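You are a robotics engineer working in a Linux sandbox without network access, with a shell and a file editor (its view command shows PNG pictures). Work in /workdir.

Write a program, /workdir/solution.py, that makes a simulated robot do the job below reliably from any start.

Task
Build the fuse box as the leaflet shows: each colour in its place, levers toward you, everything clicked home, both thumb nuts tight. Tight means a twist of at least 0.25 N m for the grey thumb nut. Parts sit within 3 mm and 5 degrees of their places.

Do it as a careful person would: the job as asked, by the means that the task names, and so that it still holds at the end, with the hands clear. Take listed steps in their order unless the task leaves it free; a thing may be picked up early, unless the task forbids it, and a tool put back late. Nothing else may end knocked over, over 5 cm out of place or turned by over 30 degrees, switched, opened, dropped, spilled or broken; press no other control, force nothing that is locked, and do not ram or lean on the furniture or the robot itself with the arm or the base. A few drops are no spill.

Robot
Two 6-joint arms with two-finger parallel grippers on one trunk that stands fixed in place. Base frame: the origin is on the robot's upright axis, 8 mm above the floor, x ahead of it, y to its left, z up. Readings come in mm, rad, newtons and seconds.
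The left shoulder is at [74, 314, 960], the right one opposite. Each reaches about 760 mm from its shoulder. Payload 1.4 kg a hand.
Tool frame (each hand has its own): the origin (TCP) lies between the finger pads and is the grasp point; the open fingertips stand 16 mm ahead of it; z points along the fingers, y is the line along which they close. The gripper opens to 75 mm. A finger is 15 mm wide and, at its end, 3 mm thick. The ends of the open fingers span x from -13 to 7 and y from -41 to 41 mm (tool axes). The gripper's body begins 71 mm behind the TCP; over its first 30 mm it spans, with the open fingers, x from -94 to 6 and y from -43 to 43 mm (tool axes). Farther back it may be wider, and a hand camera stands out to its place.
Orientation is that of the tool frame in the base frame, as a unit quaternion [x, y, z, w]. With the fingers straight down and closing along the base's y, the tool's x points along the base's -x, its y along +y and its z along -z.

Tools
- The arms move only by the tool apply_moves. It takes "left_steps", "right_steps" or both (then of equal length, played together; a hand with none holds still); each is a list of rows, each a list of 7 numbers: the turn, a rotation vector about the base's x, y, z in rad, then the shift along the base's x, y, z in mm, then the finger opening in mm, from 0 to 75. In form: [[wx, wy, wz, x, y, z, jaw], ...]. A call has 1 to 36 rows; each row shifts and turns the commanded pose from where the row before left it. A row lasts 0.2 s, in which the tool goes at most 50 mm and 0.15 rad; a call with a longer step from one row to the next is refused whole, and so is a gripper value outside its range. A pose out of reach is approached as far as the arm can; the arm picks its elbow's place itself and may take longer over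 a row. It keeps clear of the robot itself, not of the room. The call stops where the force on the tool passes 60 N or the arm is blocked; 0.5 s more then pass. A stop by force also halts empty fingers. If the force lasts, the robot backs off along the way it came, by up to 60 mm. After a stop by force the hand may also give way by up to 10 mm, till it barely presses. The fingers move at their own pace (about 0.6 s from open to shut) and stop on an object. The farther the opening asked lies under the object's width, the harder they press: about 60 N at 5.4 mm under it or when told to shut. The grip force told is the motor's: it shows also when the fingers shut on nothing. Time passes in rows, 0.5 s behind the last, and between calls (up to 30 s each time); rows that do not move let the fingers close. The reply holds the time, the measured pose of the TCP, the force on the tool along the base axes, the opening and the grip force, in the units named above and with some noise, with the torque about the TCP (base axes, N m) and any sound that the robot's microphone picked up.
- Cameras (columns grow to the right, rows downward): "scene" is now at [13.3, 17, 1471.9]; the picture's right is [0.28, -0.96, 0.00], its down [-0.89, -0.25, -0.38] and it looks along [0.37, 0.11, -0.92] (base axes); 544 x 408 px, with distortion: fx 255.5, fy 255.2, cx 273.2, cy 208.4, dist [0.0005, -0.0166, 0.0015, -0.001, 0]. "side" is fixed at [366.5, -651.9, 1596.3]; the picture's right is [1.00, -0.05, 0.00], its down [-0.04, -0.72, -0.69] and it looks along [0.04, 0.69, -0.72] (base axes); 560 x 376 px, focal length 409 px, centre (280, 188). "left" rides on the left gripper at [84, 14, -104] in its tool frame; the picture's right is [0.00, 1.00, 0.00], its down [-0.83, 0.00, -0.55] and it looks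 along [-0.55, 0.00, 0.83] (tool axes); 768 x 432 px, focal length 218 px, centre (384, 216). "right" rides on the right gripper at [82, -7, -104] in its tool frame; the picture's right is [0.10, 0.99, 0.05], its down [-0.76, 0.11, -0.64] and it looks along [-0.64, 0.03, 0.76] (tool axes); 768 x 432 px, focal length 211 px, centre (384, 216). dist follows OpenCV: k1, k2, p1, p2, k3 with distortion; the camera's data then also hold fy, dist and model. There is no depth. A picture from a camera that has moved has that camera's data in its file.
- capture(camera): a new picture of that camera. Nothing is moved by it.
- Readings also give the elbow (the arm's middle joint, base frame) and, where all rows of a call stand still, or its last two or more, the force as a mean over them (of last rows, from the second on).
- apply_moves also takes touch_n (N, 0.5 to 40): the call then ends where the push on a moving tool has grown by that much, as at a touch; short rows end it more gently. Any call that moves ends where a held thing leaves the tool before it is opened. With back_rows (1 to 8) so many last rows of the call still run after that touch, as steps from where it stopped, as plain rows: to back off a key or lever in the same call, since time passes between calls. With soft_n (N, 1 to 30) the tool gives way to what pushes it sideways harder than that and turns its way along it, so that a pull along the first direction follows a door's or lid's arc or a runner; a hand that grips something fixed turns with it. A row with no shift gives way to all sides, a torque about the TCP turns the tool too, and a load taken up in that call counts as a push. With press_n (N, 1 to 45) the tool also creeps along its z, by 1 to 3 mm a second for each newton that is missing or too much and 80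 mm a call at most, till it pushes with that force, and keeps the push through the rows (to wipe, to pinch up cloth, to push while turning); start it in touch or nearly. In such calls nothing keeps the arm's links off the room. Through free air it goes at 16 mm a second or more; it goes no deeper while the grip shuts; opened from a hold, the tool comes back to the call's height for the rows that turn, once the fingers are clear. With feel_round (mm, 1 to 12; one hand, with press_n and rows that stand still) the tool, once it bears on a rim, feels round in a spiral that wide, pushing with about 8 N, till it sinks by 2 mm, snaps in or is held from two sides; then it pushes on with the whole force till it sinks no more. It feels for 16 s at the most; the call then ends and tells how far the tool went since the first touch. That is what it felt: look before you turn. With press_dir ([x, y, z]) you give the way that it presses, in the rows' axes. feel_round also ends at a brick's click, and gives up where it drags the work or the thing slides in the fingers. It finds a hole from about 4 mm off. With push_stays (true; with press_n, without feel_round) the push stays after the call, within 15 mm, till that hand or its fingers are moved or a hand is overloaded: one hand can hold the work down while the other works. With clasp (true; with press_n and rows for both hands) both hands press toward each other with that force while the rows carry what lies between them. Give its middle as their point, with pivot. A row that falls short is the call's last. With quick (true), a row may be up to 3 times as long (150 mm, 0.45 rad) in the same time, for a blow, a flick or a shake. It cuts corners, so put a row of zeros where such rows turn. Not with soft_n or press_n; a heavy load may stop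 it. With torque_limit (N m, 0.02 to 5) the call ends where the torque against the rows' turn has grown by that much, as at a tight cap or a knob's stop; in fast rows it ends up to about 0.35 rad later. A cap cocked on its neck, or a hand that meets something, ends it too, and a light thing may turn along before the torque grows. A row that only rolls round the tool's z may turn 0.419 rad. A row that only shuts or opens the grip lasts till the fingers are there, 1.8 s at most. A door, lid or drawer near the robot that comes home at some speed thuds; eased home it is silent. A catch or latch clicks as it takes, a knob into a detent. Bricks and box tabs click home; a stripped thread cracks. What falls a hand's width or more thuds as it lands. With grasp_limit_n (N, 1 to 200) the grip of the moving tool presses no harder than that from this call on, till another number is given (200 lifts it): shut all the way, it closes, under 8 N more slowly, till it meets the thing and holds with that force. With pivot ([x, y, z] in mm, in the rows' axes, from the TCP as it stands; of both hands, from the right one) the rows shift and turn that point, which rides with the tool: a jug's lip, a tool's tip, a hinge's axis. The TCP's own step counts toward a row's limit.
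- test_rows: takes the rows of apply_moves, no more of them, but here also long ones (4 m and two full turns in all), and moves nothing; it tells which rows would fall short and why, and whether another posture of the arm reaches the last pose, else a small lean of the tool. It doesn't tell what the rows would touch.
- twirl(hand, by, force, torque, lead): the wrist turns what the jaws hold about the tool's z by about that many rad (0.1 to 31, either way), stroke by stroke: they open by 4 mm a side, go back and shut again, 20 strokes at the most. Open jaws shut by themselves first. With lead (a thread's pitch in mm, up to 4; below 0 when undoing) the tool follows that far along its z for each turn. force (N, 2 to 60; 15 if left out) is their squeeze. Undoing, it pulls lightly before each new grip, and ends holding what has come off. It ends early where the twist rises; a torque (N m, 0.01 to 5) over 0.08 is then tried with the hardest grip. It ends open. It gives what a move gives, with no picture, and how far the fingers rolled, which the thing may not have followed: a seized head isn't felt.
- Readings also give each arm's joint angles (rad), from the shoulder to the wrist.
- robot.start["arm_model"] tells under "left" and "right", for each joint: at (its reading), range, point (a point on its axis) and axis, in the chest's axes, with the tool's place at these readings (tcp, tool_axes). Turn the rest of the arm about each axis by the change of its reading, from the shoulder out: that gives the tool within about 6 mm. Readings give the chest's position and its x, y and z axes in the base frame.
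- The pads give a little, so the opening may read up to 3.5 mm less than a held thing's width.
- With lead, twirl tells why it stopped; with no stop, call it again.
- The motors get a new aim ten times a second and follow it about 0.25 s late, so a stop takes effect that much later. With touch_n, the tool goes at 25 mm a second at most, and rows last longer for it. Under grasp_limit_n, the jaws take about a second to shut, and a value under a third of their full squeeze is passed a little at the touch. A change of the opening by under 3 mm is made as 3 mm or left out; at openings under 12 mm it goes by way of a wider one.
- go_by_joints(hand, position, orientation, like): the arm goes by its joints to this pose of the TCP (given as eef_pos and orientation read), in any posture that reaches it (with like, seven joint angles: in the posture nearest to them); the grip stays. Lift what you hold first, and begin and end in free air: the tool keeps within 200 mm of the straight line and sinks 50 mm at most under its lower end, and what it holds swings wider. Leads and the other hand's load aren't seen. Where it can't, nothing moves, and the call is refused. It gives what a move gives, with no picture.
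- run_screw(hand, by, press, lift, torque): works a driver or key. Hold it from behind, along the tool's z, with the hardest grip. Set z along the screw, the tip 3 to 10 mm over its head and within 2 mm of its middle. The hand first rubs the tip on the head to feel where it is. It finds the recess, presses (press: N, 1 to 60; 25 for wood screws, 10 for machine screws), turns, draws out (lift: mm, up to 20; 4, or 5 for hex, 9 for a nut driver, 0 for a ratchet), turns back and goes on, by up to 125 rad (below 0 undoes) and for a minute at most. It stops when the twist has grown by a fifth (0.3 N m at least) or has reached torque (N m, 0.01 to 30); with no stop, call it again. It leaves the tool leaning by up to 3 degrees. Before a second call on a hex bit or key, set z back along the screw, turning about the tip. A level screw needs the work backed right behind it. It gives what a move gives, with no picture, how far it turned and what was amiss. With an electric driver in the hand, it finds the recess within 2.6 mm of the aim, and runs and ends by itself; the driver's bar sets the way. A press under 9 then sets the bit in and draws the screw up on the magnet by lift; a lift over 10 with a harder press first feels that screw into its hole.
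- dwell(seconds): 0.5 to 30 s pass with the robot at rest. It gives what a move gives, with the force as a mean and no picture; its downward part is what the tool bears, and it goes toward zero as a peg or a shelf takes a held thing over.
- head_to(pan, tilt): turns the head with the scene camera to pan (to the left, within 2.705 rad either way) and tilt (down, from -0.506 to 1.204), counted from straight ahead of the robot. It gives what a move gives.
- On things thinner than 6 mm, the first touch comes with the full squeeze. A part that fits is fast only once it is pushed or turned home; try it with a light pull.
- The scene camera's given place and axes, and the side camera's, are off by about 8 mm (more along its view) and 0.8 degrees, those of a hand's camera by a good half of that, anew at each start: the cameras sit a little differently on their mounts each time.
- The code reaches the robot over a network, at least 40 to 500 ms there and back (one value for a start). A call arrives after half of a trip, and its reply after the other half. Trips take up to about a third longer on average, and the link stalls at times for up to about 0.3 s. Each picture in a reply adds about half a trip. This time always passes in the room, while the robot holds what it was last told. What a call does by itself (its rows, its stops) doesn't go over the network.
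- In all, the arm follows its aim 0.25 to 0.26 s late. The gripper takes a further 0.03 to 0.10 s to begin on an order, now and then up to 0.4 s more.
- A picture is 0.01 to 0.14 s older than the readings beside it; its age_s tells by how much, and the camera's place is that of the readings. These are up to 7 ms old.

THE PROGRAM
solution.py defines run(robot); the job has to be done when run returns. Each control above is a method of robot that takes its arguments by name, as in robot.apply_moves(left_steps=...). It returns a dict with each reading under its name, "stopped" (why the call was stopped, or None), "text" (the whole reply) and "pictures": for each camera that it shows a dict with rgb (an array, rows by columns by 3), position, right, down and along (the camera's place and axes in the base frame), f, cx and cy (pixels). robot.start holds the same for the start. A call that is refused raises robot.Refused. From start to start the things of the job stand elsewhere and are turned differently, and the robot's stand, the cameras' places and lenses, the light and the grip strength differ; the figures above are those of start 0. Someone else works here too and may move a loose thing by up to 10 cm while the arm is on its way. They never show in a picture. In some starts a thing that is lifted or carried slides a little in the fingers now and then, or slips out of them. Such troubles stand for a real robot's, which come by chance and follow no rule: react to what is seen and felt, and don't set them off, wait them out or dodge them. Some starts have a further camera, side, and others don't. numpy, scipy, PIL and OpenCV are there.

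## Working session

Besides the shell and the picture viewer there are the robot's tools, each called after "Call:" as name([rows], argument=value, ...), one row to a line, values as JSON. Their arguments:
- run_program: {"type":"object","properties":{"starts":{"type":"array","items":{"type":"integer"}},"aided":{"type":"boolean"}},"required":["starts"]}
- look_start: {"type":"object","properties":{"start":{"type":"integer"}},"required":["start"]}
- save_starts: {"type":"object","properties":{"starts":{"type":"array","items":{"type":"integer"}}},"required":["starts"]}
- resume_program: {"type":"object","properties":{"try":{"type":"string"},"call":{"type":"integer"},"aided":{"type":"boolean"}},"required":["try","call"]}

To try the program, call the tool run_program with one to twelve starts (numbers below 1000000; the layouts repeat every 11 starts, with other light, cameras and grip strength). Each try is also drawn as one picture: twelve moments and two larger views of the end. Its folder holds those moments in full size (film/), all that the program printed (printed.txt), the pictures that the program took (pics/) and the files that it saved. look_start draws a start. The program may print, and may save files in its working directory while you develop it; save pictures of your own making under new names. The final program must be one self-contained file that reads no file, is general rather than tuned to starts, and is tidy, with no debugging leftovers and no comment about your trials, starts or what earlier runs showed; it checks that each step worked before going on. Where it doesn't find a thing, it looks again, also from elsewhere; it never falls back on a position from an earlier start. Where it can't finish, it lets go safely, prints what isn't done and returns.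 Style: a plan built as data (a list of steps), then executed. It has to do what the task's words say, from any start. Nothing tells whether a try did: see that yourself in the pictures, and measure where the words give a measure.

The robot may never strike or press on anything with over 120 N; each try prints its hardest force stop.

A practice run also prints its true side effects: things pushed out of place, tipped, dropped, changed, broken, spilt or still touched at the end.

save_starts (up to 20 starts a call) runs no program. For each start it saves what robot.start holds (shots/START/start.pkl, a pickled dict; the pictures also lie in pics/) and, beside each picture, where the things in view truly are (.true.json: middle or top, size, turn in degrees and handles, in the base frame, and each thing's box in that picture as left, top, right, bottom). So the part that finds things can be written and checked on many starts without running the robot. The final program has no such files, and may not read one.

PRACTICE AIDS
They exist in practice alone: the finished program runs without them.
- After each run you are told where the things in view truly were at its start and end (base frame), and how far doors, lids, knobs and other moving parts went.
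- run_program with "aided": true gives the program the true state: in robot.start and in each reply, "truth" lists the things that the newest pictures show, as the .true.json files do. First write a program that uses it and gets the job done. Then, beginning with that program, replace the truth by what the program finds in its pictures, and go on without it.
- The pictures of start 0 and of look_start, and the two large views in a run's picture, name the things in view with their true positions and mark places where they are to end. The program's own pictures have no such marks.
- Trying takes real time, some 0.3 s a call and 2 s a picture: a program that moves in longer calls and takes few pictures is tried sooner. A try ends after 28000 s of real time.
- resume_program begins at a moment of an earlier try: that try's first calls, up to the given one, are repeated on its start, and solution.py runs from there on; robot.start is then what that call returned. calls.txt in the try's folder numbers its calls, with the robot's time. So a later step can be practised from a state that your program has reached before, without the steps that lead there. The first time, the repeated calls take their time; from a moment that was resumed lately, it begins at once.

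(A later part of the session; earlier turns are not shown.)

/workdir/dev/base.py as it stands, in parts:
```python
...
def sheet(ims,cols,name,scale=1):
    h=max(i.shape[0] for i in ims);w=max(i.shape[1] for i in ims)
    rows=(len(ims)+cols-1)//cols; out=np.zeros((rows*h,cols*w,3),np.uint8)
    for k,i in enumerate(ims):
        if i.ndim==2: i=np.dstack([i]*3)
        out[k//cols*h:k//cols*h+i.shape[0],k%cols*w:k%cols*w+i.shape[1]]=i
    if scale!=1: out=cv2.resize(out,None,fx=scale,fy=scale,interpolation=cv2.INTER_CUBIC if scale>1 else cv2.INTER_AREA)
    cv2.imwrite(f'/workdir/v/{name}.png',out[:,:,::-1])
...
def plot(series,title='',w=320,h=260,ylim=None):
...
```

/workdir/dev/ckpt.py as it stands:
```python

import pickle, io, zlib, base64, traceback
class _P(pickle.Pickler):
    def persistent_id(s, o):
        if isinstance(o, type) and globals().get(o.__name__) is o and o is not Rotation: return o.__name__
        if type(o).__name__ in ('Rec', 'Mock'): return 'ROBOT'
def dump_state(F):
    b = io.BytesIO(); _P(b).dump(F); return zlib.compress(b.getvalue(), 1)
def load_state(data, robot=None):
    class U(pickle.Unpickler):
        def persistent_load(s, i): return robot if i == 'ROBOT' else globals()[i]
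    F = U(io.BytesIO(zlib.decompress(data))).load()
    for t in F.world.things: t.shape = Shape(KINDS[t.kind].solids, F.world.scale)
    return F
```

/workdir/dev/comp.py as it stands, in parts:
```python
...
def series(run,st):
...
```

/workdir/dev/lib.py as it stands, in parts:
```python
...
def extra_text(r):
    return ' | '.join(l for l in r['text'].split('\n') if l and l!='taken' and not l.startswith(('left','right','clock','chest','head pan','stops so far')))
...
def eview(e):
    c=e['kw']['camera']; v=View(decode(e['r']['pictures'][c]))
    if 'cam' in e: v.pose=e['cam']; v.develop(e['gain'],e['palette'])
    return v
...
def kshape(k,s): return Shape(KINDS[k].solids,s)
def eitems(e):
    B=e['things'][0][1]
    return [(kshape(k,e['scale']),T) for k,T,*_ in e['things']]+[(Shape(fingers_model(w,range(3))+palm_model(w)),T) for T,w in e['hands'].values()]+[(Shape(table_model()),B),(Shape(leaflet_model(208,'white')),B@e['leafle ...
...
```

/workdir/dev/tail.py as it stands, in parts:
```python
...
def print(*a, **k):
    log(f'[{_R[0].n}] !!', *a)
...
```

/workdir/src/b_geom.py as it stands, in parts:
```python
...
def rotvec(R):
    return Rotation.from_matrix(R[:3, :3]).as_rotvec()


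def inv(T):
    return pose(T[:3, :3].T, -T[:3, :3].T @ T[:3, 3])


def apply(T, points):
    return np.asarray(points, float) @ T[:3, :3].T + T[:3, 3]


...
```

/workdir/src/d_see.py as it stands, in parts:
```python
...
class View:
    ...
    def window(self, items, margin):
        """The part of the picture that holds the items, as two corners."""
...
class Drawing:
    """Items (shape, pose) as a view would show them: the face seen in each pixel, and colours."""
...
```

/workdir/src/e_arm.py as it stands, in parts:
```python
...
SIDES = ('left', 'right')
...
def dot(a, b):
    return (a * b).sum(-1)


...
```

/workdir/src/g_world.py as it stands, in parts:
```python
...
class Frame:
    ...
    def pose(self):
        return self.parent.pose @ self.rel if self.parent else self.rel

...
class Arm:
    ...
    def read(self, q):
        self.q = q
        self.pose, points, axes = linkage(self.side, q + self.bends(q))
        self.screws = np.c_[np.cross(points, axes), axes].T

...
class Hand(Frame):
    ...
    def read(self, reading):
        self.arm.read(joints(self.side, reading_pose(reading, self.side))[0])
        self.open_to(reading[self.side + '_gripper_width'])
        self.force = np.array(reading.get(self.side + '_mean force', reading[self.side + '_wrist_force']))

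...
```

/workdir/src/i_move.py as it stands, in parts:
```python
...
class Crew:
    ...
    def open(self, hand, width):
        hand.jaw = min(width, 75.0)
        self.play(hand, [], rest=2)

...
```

```bash
cd /workdir; for s in 2 6 8; do echo == $s; cat runs/013_start$s/trace.txt; done
```

```text
== 2
missing [] scale 1.020
[42] grommet pick c7.7 r at[0,0,8] yy z[0.0,0.0,-1.0] sl0 lean1
[55] grommet lay c0.0 [310.0,0.0]
[63] grommet pick c1.0 l at[0,0,8] yy z[-0.3,0.0,-1.0] sl0 lean15
[79] grommet fit c0.0
   off [-1.8,0.2,4.8] [0.7,-1.4,-0.4] sup 0.42 base [0.5,-0.3,0.1] [-0.2,0.0,0.0]
[94] grommet pick c8.2 r at[0,0,8] yy z[0.0,0.0,-1.0] sl0 lean1
[109] grommet lay c0.0 [310.0,0.0]
[116] grommet pick c1.5 l at[0,0,8] yy z[0.3,0.0,-1.0] sl0 lean15
[132] grommet fit c0.0
   off [-5.2,-0.4,7.5] [0.7,-0.0,-0.6] sup 0.39 base [-0.3,0.1,0.2] [-0.2,0.0,0.0]
[152] earth bar pick c2.2 l at[0,0,10] yy z[0.5,0.0,-0.9] sl0 lean30
[166] earth bar fit c0.0
   off [0.3,-1.3,1.9] [-0.3,-1.2,-0.9] sup 0.30 base [-0.6,-0.2,0.2] [-0.2,0.0,-0.0]
[185] switch pick c14.5 l at[14,0,54] yy z[-1.0,0.0,0.3] sl0 lean14
[201] switch lay c0.0 [285.0,-74.0]
[210] switch pick c5.0 r at[0,0,60] yy z[-0.9,0.0,-0.5] sl0 lean30
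[223] switch fit c0.0
   off [-0.9,0.2,0.7] [0.0,0.7,1.0] sup 0.33 base [-0.7,-0.6,0.1] [-0.2,0.0,-0.2]
[245] red pick c3.7 l at[2,0,65] yy z[-0.3,0.0,-1.0] sl0 lean15
[257] red fit c0.0
   off [-1.9,0.6,-0.3] [0.1,1.2,0.5] sup 0.55 base [0.8,-0.6,0.1] [-0.2,0.0,-0.2]
[291] blue pick c2.0 l at[6,0,54] yy z[-0.3,0.0,-1.0] sl0 lean15
[305] blue fit c0.0
[625] !! blue: the blue does not go into its place
## failed blue 625
## calls 625 cpu 75
== 6
missing [] scale 1.033
[42] grommet pick c9.7 r at[0,0,8] yy z[0.0,0.0,-1.0] sl0 lean2
[55] grommet lay c0.0 [330.0,-20.0]
[62] grommet pick c2.9 l at[0,0,16] yy z[0.0,0.0,-1.0] sl0 lean1
[74] grommet fit c0.0
   off [0.9,0.3,8.9] [0.1,0.5,0.5] sup 0.33 base [-0.0,-0.3,0.2] [-0.1,0.0,0.1]
[91] grommet pick c15.0 r at[0,0,8] yy z[0.3,0.0,-1.0] sl0 lean15
[103] grommet lay c0.0 [330.0,0.0]
[110] grommet pick c8.2 l at[0,0,19] yx z[0.0,-0.5,-0.9] sl0 lean31
[121] grommet fit c0.0
   off [0.5,-8.2,6.6] [1.0,0.0,2.3] sup 0.41 base [0.1,-0.0,0.2] [-0.1,0.1,0.1]
[143] earth bar pick c2.1 r at[0,0,9] yy z[-0.3,0.0,-1.0] sl0 lean15
[155] earth bar fit c0.0
   off [-1.9,-0.6,-1.2] [-0.3,0.7,-0.1] sup 0.28 base [0.6,-0.1,0.2] [-0.1,0.1,0.1]
[179] switch pick c11.8 l at[-12,0,59] yy z[0.7,0.0,-0.7] sl0 lean45
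[193] switch lay c0.0 [290.0,220.0]
[200] switch pick c1.2 l at[0,0,55] yy z[0.0,0.0,-1.0] sl0 lean0
[202] !! switch: the switch is not where it was
[210] switch pick c2.3 l at[0,0,55] yy z[0.3,0.0,-1.0] sl0 lean15
[221] switch fit c0.0
   off [2.8,0.5,-1.0] [-0.2,-1.3,0.3] sup 0.29 base [3.8,0.9,0.3] [-0.2,0.1,-0.2]
[274] red pick c14.1 l at[0,0,55] yy z[0.0,0.0,-1.0] sl0 lean0
[286] red lay c0.0 [290.0,220.0]
[294] red pick c6.9 r at[5,0,61] yy z[-0.9,0.0,-0.5] sl0 lean60
[307] red fit c0.0
[620] !! red: the red does not go into its place
## failed red 620
## calls 620 cpu 84
== 8
missing [] scale 1.016
[42] grommet pick c1.4 l at[0,0,8] yy z[0.3,0.0,-1.0] sl0 lean15
[55] grommet fit c0.0
   off [-7.5,1.1,7.1] [0.2,1.7,-0.6] sup 0.38 base [0.0,-0.4,-0.0] [-0.2,-0.0,-0.1]
[69] grommet pick c1.5 l at[0,0,8] yy z[0.3,0.0,-1.0] sl0 lean36
[81] grommet fit c0.0
   off [-2.2,0.3,5.2] [-1.0,-0.6,0.9] sup 0.37 base [-0.5,-0.1,0.2] [-0.3,0.1,0.1]
[109] earth bar pick c18.0 r at[-41,0,8] yz z[0.3,1.0,0.0] sl0 lean15
[123] earth bar hand_over c0.0 l at[15,0,7] yy z[0.0,0.0,-1.0] sl0.0 lean41
[144] earth bar fit c0.5
[379] !! earth bar: the earth bar does not go into its place
## failed earth bar 379
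## calls 379 cpu 63
```

```bash
cd /workdir && cat >> dev/lib.py <<'EOF'
def tcalls(L,a,b,name,ref=None):
    """compact calls; truth of the nearest `name` to the held part, in the frame of the truth `ref`=(name, kit xyz of its centre)"""
    out=[]; R=None
    for e in L:
        r=e['r']; kw=e['kw']
        if ref and 'things' in e:
            for t in r.get('truth',[]):
                if ref[0] in t['name']: B=e['things'][1][1]; R=pose(B[:3,:3],np.array(t['centre'])-B[:3,:3]@(np.array(ref[1])*e['scale']))
        if not a<=e['n']<=b: continue
        if e['name']=='capture':
            s=f"\n{e['n']} cap{kw['camera'][0]}"
            if 'things' in e:
                B=inv(e['things'][1][1]); H=[(k,T,n,u) for k,T,n,u,h in e['things'] if h]
                for k,T,n,u in H:
                    c=apply(T,kshape(k,e['scale']).middle); s+=f" est{apply(B,c).round(1).tolist()}{np.degrees(rotvec(B@T)).round(1).tolist()} {n}/{u:.2f}"
                    tt=[t for t in r.get('truth',[]) if name in t['name']]
                    if tt:
                        t=min(tt,key=lambda t:np.linalg.norm(t['centre']-c)); s+=f" true{(apply(inv(R),t['centre']) if R is not None else np.array(t['centre'])).round(1).tolist()} y{t['yaw']:.0f} t{t['tilt']}"
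                s+=f" b{e['things'][1][3]:.2f}"
            out.append(s.replace(', ',',')); continue
        h=kw.get('hand') or ('left' if 'left_steps' in kw else 'right'); rows=np.array(kw.get(h+'_steps',[[0]*7]),float)
        out.append(f" | {rows[:,3:6].sum(0).round().astype(int).tolist()}F{np.round(r.get(h+'_mean force',r[h+'_wrist_force'])).astype(int).tolist()}".replace(', ',',')+(f" w{r[h+'_gripper_width']}" if abs(rows[:,:6]).max()<1e-9 else '')+extra_text(r)[:70])
    print(''.join(out))
EOF
./q "
L=loadlog(13,2); tcalls(L,257,291,'twenty',('earth',(0,EARTH_Y,23.3))); tcalls(L,305,400,'sixteen',('earth',(0,EARTH_Y,23.3))); show(L,[314,316],s=2)"
```

```text
 | [132,-306,72]F[0,0,0]
258 capl est[-51.5,1.0,121.3][0.2,-1.1,-0.1] 227/0.37 true[-50.8,1.2,120.0] y-77 t1 b0.50 | [0,-3,-3]F[3,-2,1] | [1,0,-67]F[0,0,0]
261 capl est[-49.8,-0.5,50.8][0.0,-0.5,-0.1] 170/0.57 true[-48.8,1.0,50.0] y-77 t1 b0.46 | [0,3,-1]F[0,0,0] | [0,1,1]F[3,-2,-1] | [1,0,1]F[-4,1,-2]
265 capl est[-51.7,-0.7,49.0][-0.1,-0.1,-0.1] 150/0.58 true[-51.0,0.4,48.0] y-77 t0 b0.47 | [0,1,1]F[3,-1,-2] | [0,0,1]F[0,-1,-2]
268 capl est[-52.6,0.2,49.6][0.2,0.1,-0.0] 146/0.56 true[-51.9,0.7,49.0] y-77 t0 b0.46 | [0,0,-4]F[-4,2,0] | [0,0,-4]F[-1,0,0] | [0,0,-2]F[0,0,2] | [0,0,-1]F[1,-1,3] | [0,0,-1]F[3,-2,4]
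274 capl est[-53.2,0.5,43.7][0.1,0.3,0.1] 139/0.55 true[-51.9,0.7,43.0] y-77 t0 b0.44 | [0,0,-4]F[3,-4,10] | [0,0,-4]F[3,-6,14] | [0,0,-4]F[-2,-4,18] | [0,0,-4]F[0,-6,22] | [0,0,-4]F[1,-7,26] | [0,0,-4]F[3,-9,30] | [0,0,-4]F[0,-8,30] | [0,0,-4]F[0,-9,35] | [0,0,-4]F[-1,-10,37]heard: snap | [0,0,20]F[-2,-7,18] | [0,0,10]F[-10,-1,4] | [0,0,2]F[-2,-5,4] | [0,0,2]F[-8,0,0] | [0,0,0]F[-5,1,1] w52.0 | [0,0,19]F[0,0,-2]
290 capl b0.43 | [-133,284,-8]F[0,0,1]
 | [145,-317,77]F[3,-2,0]
306 capl est[-25.8,1.4,119.1][0.8,-1.3,0.1] 256/0.40 true[-25.1,1.2,119.0] y-77 t2 b0.54 | [-2,4,-1]F[-1,0,0] | [-1,1,0]F[3,-1,0] | [1,0,-68]F[1,0,0]
310 capl est[-32.2,0.7,51.4][0.1,0.0,-0.0] 208/0.56 true[-31.4,0.9,51.0] y-77 t0 b0.51 | [-1,2,-1]F[4,-3,-1] | [0,0,1]F[2,-2,-1]
313 capl est[-34.4,0.7,48.9][0.0,0.1,-0.1] 168/0.60 true[-33.3,1.4,48.0] y-77 t0 b0.45 | [-1,0,1]F[2,-3,-2] | [0,0,1]F[2,-2,-1] | [0,-1,0]F[-3,1,0] | [0,0,-1]F[-3,1,0]
318 capl est[-35.3,0.7,51.2][0.0,-0.2,0.0] 169/0.58 true[-34.3,1.6,51.0] y-77 t0 b0.47 | [0,0,-4]F[1,-1,0] | [0,0,-4]F[0,0,1] | [0,0,-2]F[-5,3,2] | [0,0,-1]F[3,-2,4]
323 capl est[-35.7,0.1,42.9][0.0,0.0,0.1] 161/0.57 true[-34.5,0.7,43.0] y-77 t0 b0.49 | [0,0,-4]F[4,-5,9] | [0,0,-4]F[0,-2,11] | [0,0,-4]F[-2,-3,16] | [0,0,-4]F[0,-5,20] | [0,0,-4]F[-1,-7,24] | [0,0,-4]F[1,-8,29] | [0,0,-4]F[3,-10,30] | [0,0,-4]F[2,-10,33] | [0,0,-4]F[5,-11,37] | [0,0,-4]F[7,-14,43] | [0,0,24]F[0,-7,20] | [0,0,11]F[-1,-3,8] | [0,0,5]F[-2,-1,3] | [0,0,13]F[0,-1,-2]
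338 capl est[-34.9,0.6,51.4][0.1,-0.0,0.4] 171/0.57 true[-33.4,1.3,51.0] y-77 t0 b0.51
339 capl est[-34.8,0.6,51.3][0.0,-0.2,0.4] 172/0.57 true[-33.4,1.3,51.0] y-77 t0 b0.50 | [0,0,-1]F[4,-2,-1] | [0,0,-1]F[4,-2,-2]
342 capl est[-35.4,-0.2,50.5][-0.1,-0.2,0.1] 170/0.56 true[-34.6,0.6,50.0] y-77 t0 b0.46 | [0,0,0]F[3,-2,-1] | [0,0,0]F[-4,2,0] | [0,1,0]F[0,0,0]
346 capl est[-35.0,0.6,49.9][0.0,-0.2,-0.1] 169/0.58 true[-34.3,1.6,50.0] y-77 t0 b0.52 | [0,0,-4]F[0,0,1] | [0,0,-4]F[1,0,0] | [0,0,-1]F[-1,0,3] | [0,0,-1]F[0,0,2] | [0,0,-1]F[4,-3,4]
352 capl est[-35.7,0.2,43.0][0.1,0.1,-0.3] 155/0.57 true[-34.6,0.6,43.0] y-77 t0 b0.50 | [0,0,-4]F[6,-6,10] | [0,0,-4]F[3,-5,13] | [0,0,-4]F[2,-6,17] | [0,0,-4]F[1,-6,21] | [0,0,-4]F[2,-8,24] | [0,0,-4]F[1,-8,28] | [0,0,-4]F[2,-9,30] | [0,0,-4]F[1,-8,33] | [0,0,-4]F[3,-10,37] | [0,0,-4]F[5,-12,42] | [0,0,-1]F[0,-10,43] | [0,0,24]F[1,-8,21] | [0,0,12]F[-2,-3,8] | [0,0,4]F[-4,1,3] | [0,0,15]F[0,-1,-3]
368 capl est[-33.8,0.4,51.7][0.0,-0.3,-0.1] 177/0.58 true[-33.5,1.2,51.0] y-77 t1 b0.51
369 capl est[-33.7,0.4,51.6][-0.0,-0.4,-0.1] 175/0.58 true[-33.5,1.2,51.0] y-77 t1 b0.52 | [0,0,-1]F[5,-2,-2] | [0,0,-1]F[-4,3,-1] | [-1,1,-1]F[2,-1,0]
373 capl est[-33.7,0.2,50.4][-0.3,-0.2,-0.0] 188/0.56 true[-33.7,0.3,50.0] y-77 t0 b0.47 | [0,0,0]F[5,-3,-1] | [1,-1,0]F[-3,2,-1] | [0,0,0]F[-6,3,-1] | [0,-1,0]F[-4,3,-1] | [0,0,0]F[-5,2,-1] | [0,0,0]F[5,-3,-1]
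380 capl est[-34.3,0.3,49.8][-0.3,0.2,0.3] 175/0.57 true[-33.7,0.3,50.0] y-77 t0 b0.49 | [0,0,-4]F[-3,2,0] | [0,0,-4]F[-4,3,0] | [0,0,-2]F[-1,0,2] | [0,0,-1]F[-4,2,2]
385 capl est[-35.6,0.0,43.0][-0.2,0.4,0.2] 165/0.58 true[-35.6,0.8,43.0] y-77 t0 b0.52 | [0,0,-4]F[1,-2,7] | [0,0,-4]F[-2,-1,11] | [0,0,-4]F[2,-5,16] | [0,0,-4]F[0,-6,20] | [0,0,-4]F[2,-9,24] | [0,0,-4]F[1,-8,28] | [0,0,-4]F[-1,-8,29] | [0,0,-4]F[4,-10,32] | [0,0,-4]F[0,-8,35] | [0,0,-4]F[4,-11,40] | [0,0,-3]F[1,-10,43] | [0,0,24]F[-2,-6,22] | [0,0,12]F[0,-4,10] | [0,0,5]F[5,-4,4] | [0,0,2]F[1,-2,2]Traceback (most recent call last):
  File "/workdir/dev/q.py", line 1, in <module>
    exec(open('/workdir/dev/lib.py').read()); exec(sys.argv[1])
                                              ~~~~^^^^^^^^^^^^^
  File "<string>", line 2, in <module>
  File "<string>", line 64, in show
  File "<string>", line 53, in eview
KeyError: 'camera'
```

```bash
cd /workdir && cat > dev/comp2.py <<'EOF'
__name__='x'
exec(open('/workdir/dev/comp.py').read())
S=[[] for _ in range(12)]
for run,st in ((11,4),(11,9),(13,2),(13,6),(13,8)):
    o=series(run,st)
    for h in SIDES:
        X=[];Y=[];Z=[];ref=None
        for a in o[h]:
            if a is None: ref=None; continue
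            if a['F'][2]<3: ref=None
            elif ref is None: ref=a
            elif a['m']>2:
                f=lambda a:dot(a['A'],np.cross(a['T'][:3,3]-a['P'],a['F'])/1000+a['M'])
                X.append(f(a)-f(ref)); Y.append(np.degrees((a['q']-a['qa'])-(ref['q']-ref['qa']))); Z.append(-np.degrees(a['q']-ref['q']))
        if len(X)>10:
            X,Y,Z=map(np.array,(X,Y,Z)); print(run,st,h,len(X),'servo',(X*Y).sum(0)/(X*X).sum(0),'series',(X*Z).sum(0)/(X*X).sum(0),'tau',X.mean(0).round(1))
            for j in range(6): S[j].append((X[:,j],Y[:,j])); S[6+j].append((X[:,j],Z[:,j]))
sheet([plot(S[j],f'{"servo" if j<6 else "series"} J{j%6+1}',300,200) for j in range(12)],3,'a')
EOF
OMP_NUM_THREADS=1 python3 dev/comp2.py
```

```text
Traceback (most recent call last):
  File "/workdir/dev/comp2.py", line 2, in <module>
    exec(open('/workdir/dev/comp.py').read())
    ~~~~^^^^^^^^^^^^^^^^^^^^^^^^^^^^^^^^^^^^^
  File "<string>", line 1, in <module>
  File "<string>", line 3, in <module>
  File "/workdir/src/h_plan.py", line 168, in <module>
    @dataclass
     ^^^^^^^^^
AttributeError: 'NoneType' object has no attribute '__dict__'. Did you mean: '__dir__'?
```

View /workdir/v/a.png

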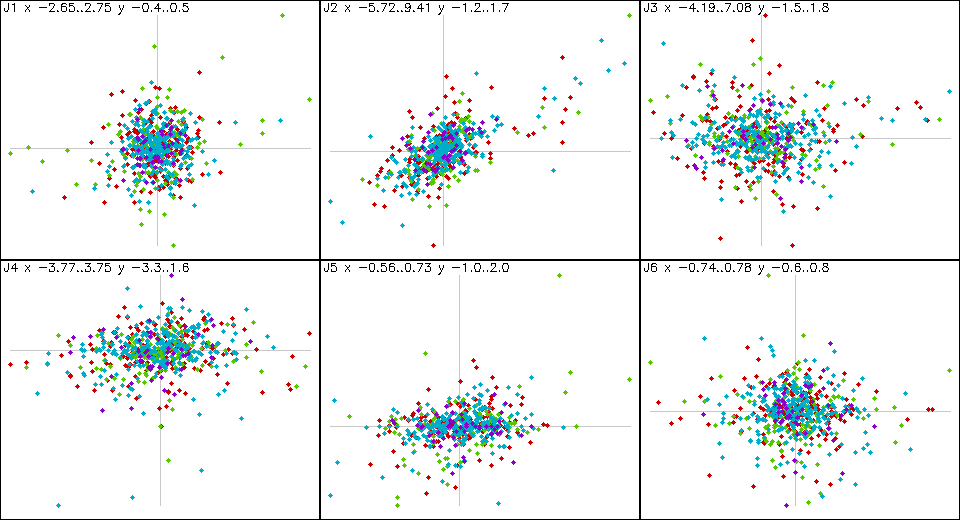

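```bash
cd /workdir && sed -i "1d" dev/comp2.py && sed -i "1s/.*/exec(open('\/workdir\/dev\/comp.py').read().split('if __name__')[0])/" dev/comp2.py && OMP_NUM_THREADS=1 python3 dev/comp2.py
```

```text
11 4 left 21 servo [0.192 0.125 0.099 0.083 5.404 0.347] series [-0.192  0.063  0.135 -0.028 -5.404 -0.347] tau [ 1.1 -5.1 -2.6 -0.1  0.2  0. ]
11 4 right 27 servo [0.177 0.164 0.134 1.288 4.248 0.794] series [-0.177  0.077  0.456  1.595 -4.248 -0.794] tau [-2.  -5.3 -2.1  0.5 -0.5 -0.1]
11 9 left 39 servo [0.179 0.159 0.098 0.812 3.735 1.312] series [-0.179  0.079  0.101  0.391 -3.735 -1.312] tau [ 0.8 -5.8 -2.7  0.4  0.2  0. ]
13 2 left 158 servo [0.19  0.171 0.12  1.623 4.057 2.811] series [-0.19   0.094  0.172  0.401 -4.039 -2.808] tau [-1.8 -7.2 -3.3  1.2 -0.2 -0.2]
13 6 left 18 servo [0.174 0.147 0.116 1.545 4.474 0.544] series [-0.174  0.117  0.135  0.821 -4.474 -0.544] tau [ 2.4 -7.  -3.3  0.1  0.2  0. ]
13 6 right 139 servo [0.134 0.145 0.124 1.114 1.262 4.672] series [-0.134  0.154 -0.114 -1.006 -1.262 -4.672] tau [-1.5 -8.2 -3.6 -0.   0.   0.2]
13 8 left 77 servo [0.171 0.154 0.133 2.524 2.036 1.146] series [-0.171  0.159  0.075  0.616 -2.036 -1.146] tau [-0.8 -6.2 -3.1  0.5 -0.1 -0. ]
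```

View /workdir/v/a.png

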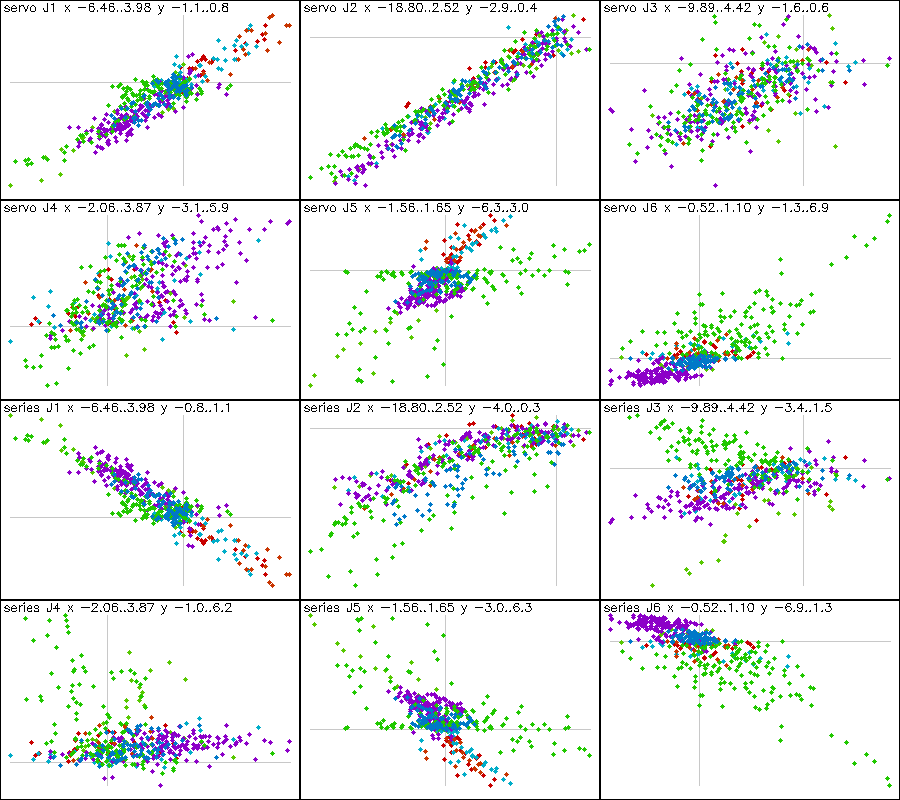

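```bash
cd /workdir && ./q "
L=loadlog(13,8); tcalls(L,144,196,'earth',('cover',(306,75,20)));
ns=[e['n'] for e in L if e['name']=='capture' and 150<e['n']<175]; print(ns); show(L,ns[-3:],win=(184,0,584,220),s=1.5)
L=loadlog(13,6); tcalls(L,315,345,'twenty',('earth',(0,EARTH_Y,23.3)))"
```

```text
 | [-16,214,-145]F[3,-2,0]
145 capl est[0.4,-63.7,45.3][-0.8,0.0,-0.1] 262/0.15 true[-22.2,-89.9,39.6] y97 t0 b0.47 | [2,1,-2]F[2,-1,0] | [0,0,-8]F[-2,0,1]
148 capl est[-0.2,-61.1,36.3][0.1,-0.1,-0.0] 262/0.19 true[-22.8,-87.9,30.7] y97 t1 b0.45
149 capl est[-0.2,-61.2,36.2][0.2,-0.1,0.0] 263/0.19 true[-22.8,-88.0,30.7] y97 t1 b0.47 | [0,0,0]F[-1,0,0] | [0,0,0]F[-3,1,1]
152 capl est[-0.5,-61.8,35.0][0.0,0.1,0.1] 262/0.20 true[-22.8,-88.0,29.7] y97 t1 b0.45 | [0,0,-4]F[-1,1,1] | [0,0,-4]F[-1,-2,6]
155 capl est[-0.6,-61.3,31.2][-0.0,0.3,-0.0] 254/0.19 true[-22.7,-88.1,25.7] y97 t1 b0.45 | [0,0,-4]F[0,-5,11] | [0,0,-4]F[-2,-5,16] | [0,0,-4]F[-2,-5,20] | [0,0,-4]F[-3,-4,27] | [0,0,-4]F[-3,-4,29] | [0,0,-4]F[-2,-5,35] | [0,0,-4]F[-2,-5,43] | [0,0,24]F[1,-4,5] | [0,0,3]F[1,-4,1] | [0,0,12]F[1,0,0]
166 capl est[-0.5,-61.0,37.2][0.1,0.5,0.1] 265/0.18 true[-23.4,-87.4,32.7] y97 t4 b0.49
167 capl est[-0.5,-61.0,37.2][0.1,0.5,0.1] 265/0.18 true[-23.4,-87.4,32.8] y97 t4 b0.48 | [0,0,-1]F[1,-1,0]
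169 capl est[-0.4,-61.5,36.3][0.1,0.2,0.2] 262/0.18 true[-23.5,-88.4,31.8] y97 t4 b0.47 | [0,0,0]F[2,0,1] | [0,0,0]F[-2,1,0] | [0,0,-1]F[2,-2,1] | [0,0,1]F[-1,-1,0]
174 capl est[0.3,-61.6,35.4][-0.1,-0.3,-0.1] 262/0.19 true[-22.5,-88.6,30.8] y97 t3 b0.47 | [0,0,-4]F[0,0,1] | [0,0,-4]F[0,0,1] | [0,0,-4]F[0,-2,4] | [0,0,-3]F[-4,-1,7]
179 capl est[0.7,-61.1,26.0][-0.1,-0.3,-0.2] 265/0.17 true[-22.3,-87.7,21.8] y97 t3 b0.46 | [0,0,-4]F[-3,0,12] | [0,0,-4]F[-2,0,21] | [0,0,-4]F[-2,0,28] | [0,0,-4]F[-2,-1,29] | [0,0,-4]F[-4,-1,35] | [0,0,-4]F[-3,-3,43] | [0,0,24]F[1,-2,5] | [0,0,3]F[1,-1,0] | [0,0,13]F[0,-1,0]
189 capl est[-0.0,-62.1,36.4][-0.1,-0.0,0.1] 261/0.18 true[-23.3,-88.7,31.8] y97 t2 b0.47
190 capl est[0.0,-62.1,36.3][-0.1,-0.0,0.1] 260/0.18 true[-23.4,-88.7,31.8] y97 t2 b0.47 | [0,-1,0]F[-2,0,-1] | [-1,0,-1]F[2,1,0]
193 capl est[0.5,-61.4,36.4][-0.0,-0.1,0.1] 261/0.19 true[-22.3,-87.8,31.8] y97 t2 b0.48 | [0,0,0]F[1,0,0] | [0,0,0]F[-2,2,0] | [0,0,0]F[2,0,0]
[152, 155, 166, 167, 169, 174]

315 capr est[-51.0,-2.0,51.4][-0.6,-0.3,0.6] 146/0.32 true[-51.0,-1.6,51.2] y-78 t1 b0.37 | [1,2,0]F[5,2,-1] | [0,1,1]F[1,0,-2] | [1,0,1]F[-4,-2,-1] | [-1,0,-1]F[2,1,-1]
320 capr est[-52.5,0.5,50.3][0.0,-0.2,-0.1] 151/0.33 true[-51.5,1.5,50.3] y-79 t0 b0.39 | [0,1,0]F[3,1,-2] | [-1,1,0]F[1,0,0] | [-1,0,0]F[3,1,-1] | [0,0,1]F[1,1,-1] | [0,0,1]F[-4,-2,-3] | [0,-1,-1]F[4,2,-2]
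327 capr est[-53.7,-1.0,50.1][-0.1,0.1,0.3] 145/0.32 true[-52.8,-0.3,49.3] y-79 t0 b0.39 | [0,0,-4]F[-5,-3,0] | [0,0,-4]F[-2,-1,0] | [0,0,-2]F[3,0,2]
331 capr est[-54.7,-0.1,44.4][0.4,0.3,0.5] 153/0.35 true[-53.7,0.9,44.3] y-79 t0 b0.38 | [0,0,-4]F[-5,-4,4] | [0,0,-4]F[-5,-6,6] | [0,0,-4]F[-1,-6,10] | [0,0,-4]F[-3,-9,12] | [0,0,-4]F[-6,-12,15] | [0,0,-4]F[-6,-13,18] | [0,0,-4]F[-3,-13,20] | [0,0,-4]F[-5,-14,21] | [0,0,-4]F[-5,-15,23] | [0,0,-4]F[-4,-15,25] | [0,0,-4]F[-5,-17,28] | [0,0,-4]F[-6,-17,29] | [0,0,-4]F[-2,-16,31] | [0,0,-4]F[-7,-19,36]
```

View /workdir/v/a.png

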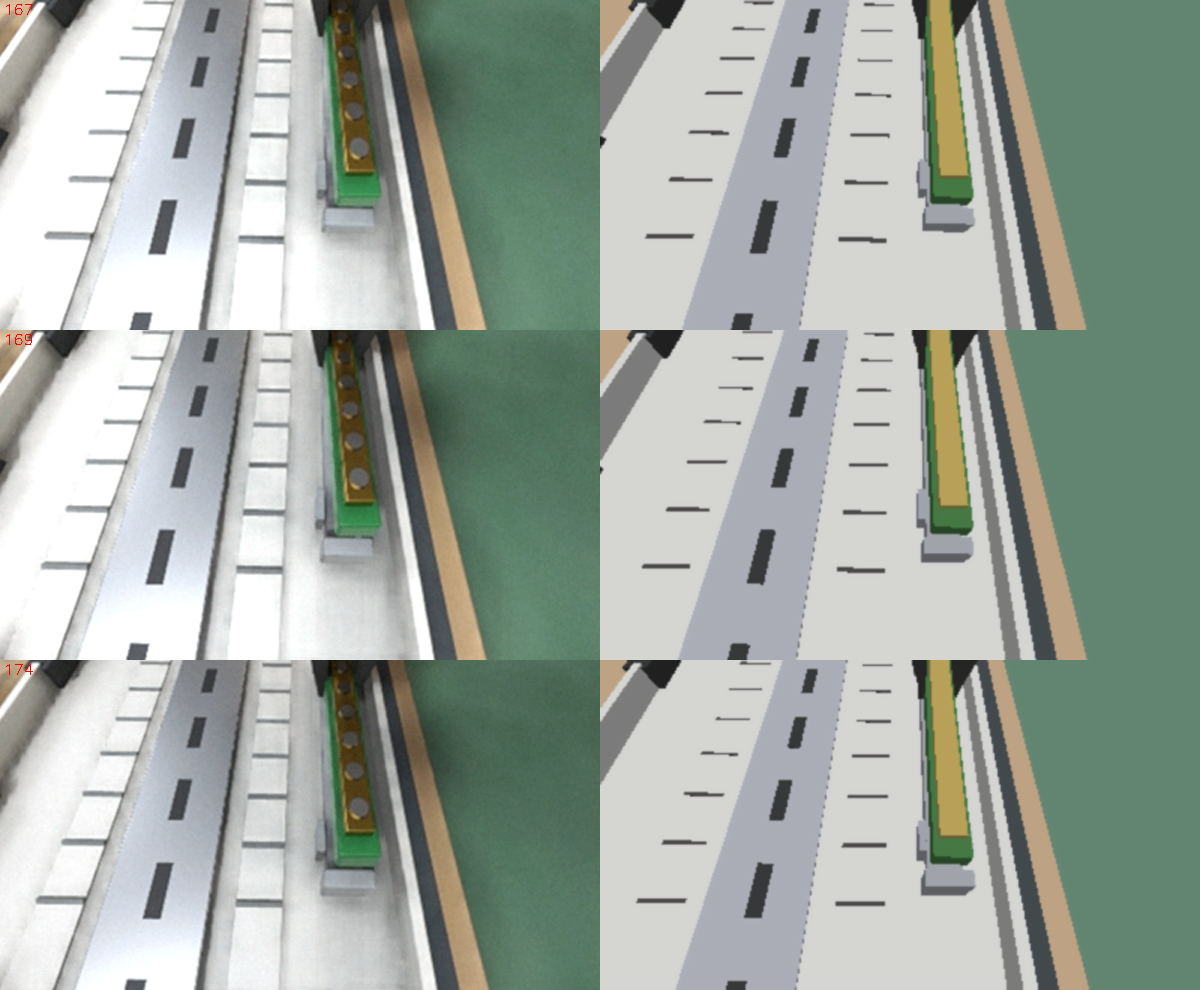

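```bash
cd /workdir && cat >> dev/lib.py <<'EOF'
def crops(items,name='a',size=300,cols=4,mode='side',margin=10):
    """items: (entry, kind[, index]) -> real|model crops around that thing"""
    ims=[]
    for e,kind in items:
        v=eview(e); C=[T for k,T,*_ in e['things'] if k==kind]; T=min(C,key=lambda T:np.linalg.norm(T[:3,3]-apply(v.pose,[0,-30,150])))
        lo,hi=v.window([(kshape(kind,e['scale']),T)],margin); c=(lo+hi)//2; r=min(max(hi-lo)//2,214); c=np.clip(c,r,v.size-r); lo,hi=c-r,c+r
        up=lambda a:np.ascontiguousarray(cv2.resize(np.clip(a,0,255).astype(np.uint8),(size,size),interpolation=cv2.INTER_CUBIC)[::-1,::-1])
        im=up(v.rgb[lo[1]:hi[1],lo[0]:hi[0]]); cv2.putText(im,str(e['n']),(3,14),0,.5,(255,0,0),1); ims.append(im)
        if mode=='side': ims.append(up(Drawing(v,eitems(e),(lo,hi),fine=3).rgb))
    sheet(ims,cols,name)
def near(L,kind,d=200):
    return [(e['n'],round(np.linalg.norm(T[:3,3]-e['cam'][:3,3])),round(float(u),2),(h or '-')[0]) for e in L if 'things' in e for k,T,n,u,h in e['things'] if k==kind and n>20 and np.linalg.norm(T[:3,3]-e['cam'][:3,3])<d]
EOF
./q "
A=loadlog(13,8); B=loadlog(13,2); C=loadlog(13,6)
print(near(A,'earth bar')[:22]); print(near(B,'earth bar')[:16]); print(near(C,'earth bar')[:16])
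"
```

```text
[(43, 119, 0.19, '-'), (47, 111, 0.22, '-'), (49, 92, 0.25, '-'), (54, 99, 0.23, '-'), (111, 194, 0.3, '-'), (113, 191, 0.27, '-'), (115, 181, 0.27, '-'), (122, 180, 0.22, 'r'), (124, 180, 0.2, 'r'), (126, 193, 0.27, 'r'), (128, 172, 0.29, 'r'), (131, 154, 0.31, 'r'), (135, 181, 0.21, 'r'), (136, 138, 0.29, 'r'), (145, 138, 0.15, 'l'), (148, 138, 0.19, 'l'), (149, 138, 0.19, 'l'), (152, 138, 0.2, 'l'), (155, 138, 0.19, 'l'), (166, 138, 0.18, 'l'), (167, 138, 0.18, 'l'), (169, 138, 0.18, 'l')]
[(101, 190, 0.36, '-'), (108, 194, 0.33, '-'), (153, 164, 0.34, '-'), (156, 157, 0.37, '-'), (158, 149, 0.36, '-'), (165, 149, 0.41, 'l'), (167, 150, 0.39, 'l'), (170, 149, 0.36, 'l'), (172, 149, 0.35, 'l'), (173, 149, 0.35, 'l'), (178, 149, 0.32, 'l'), (184, 160, 0.3, '-'), (224, 108, 0.14, '-'), (226, 105, 0.18, '-'), (227, 105, 0.18, '-'), (228, 105, 0.18, '-')]
[(43, 196, 0.31, '-'), (45, 193, 0.29, '-'), (47, 182, 0.27, '-'), (54, 187, 0.28, '-'), (145, 159, 0.26, '-'), (147, 152, 0.27, '-'), (150, 139, 0.22, '-'), (154, 139, 0.24, 'r'), (156, 139, 0.2, 'r'), (160, 139, 0.15, 'r'), (161, 139, 0.15, 'r'), (164, 139, 0.15, 'r'), (170, 139, 0.18, 'r'), (178, 156, 0.28, '-'), (233, 199, 0.12, '-'), (261, 199, 0.15, '-')]
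```

```bash
cd /workdir && ./q "
A=loadlog(13,8); B=loadlog(13,2); C=loadlog(13,6)
crops([(A[49],'earth bar'),(A[136],'earth bar'),(B[226],'earth bar'),(B[165],'earth bar')],size=320)
"
```

```text
(no output)
```

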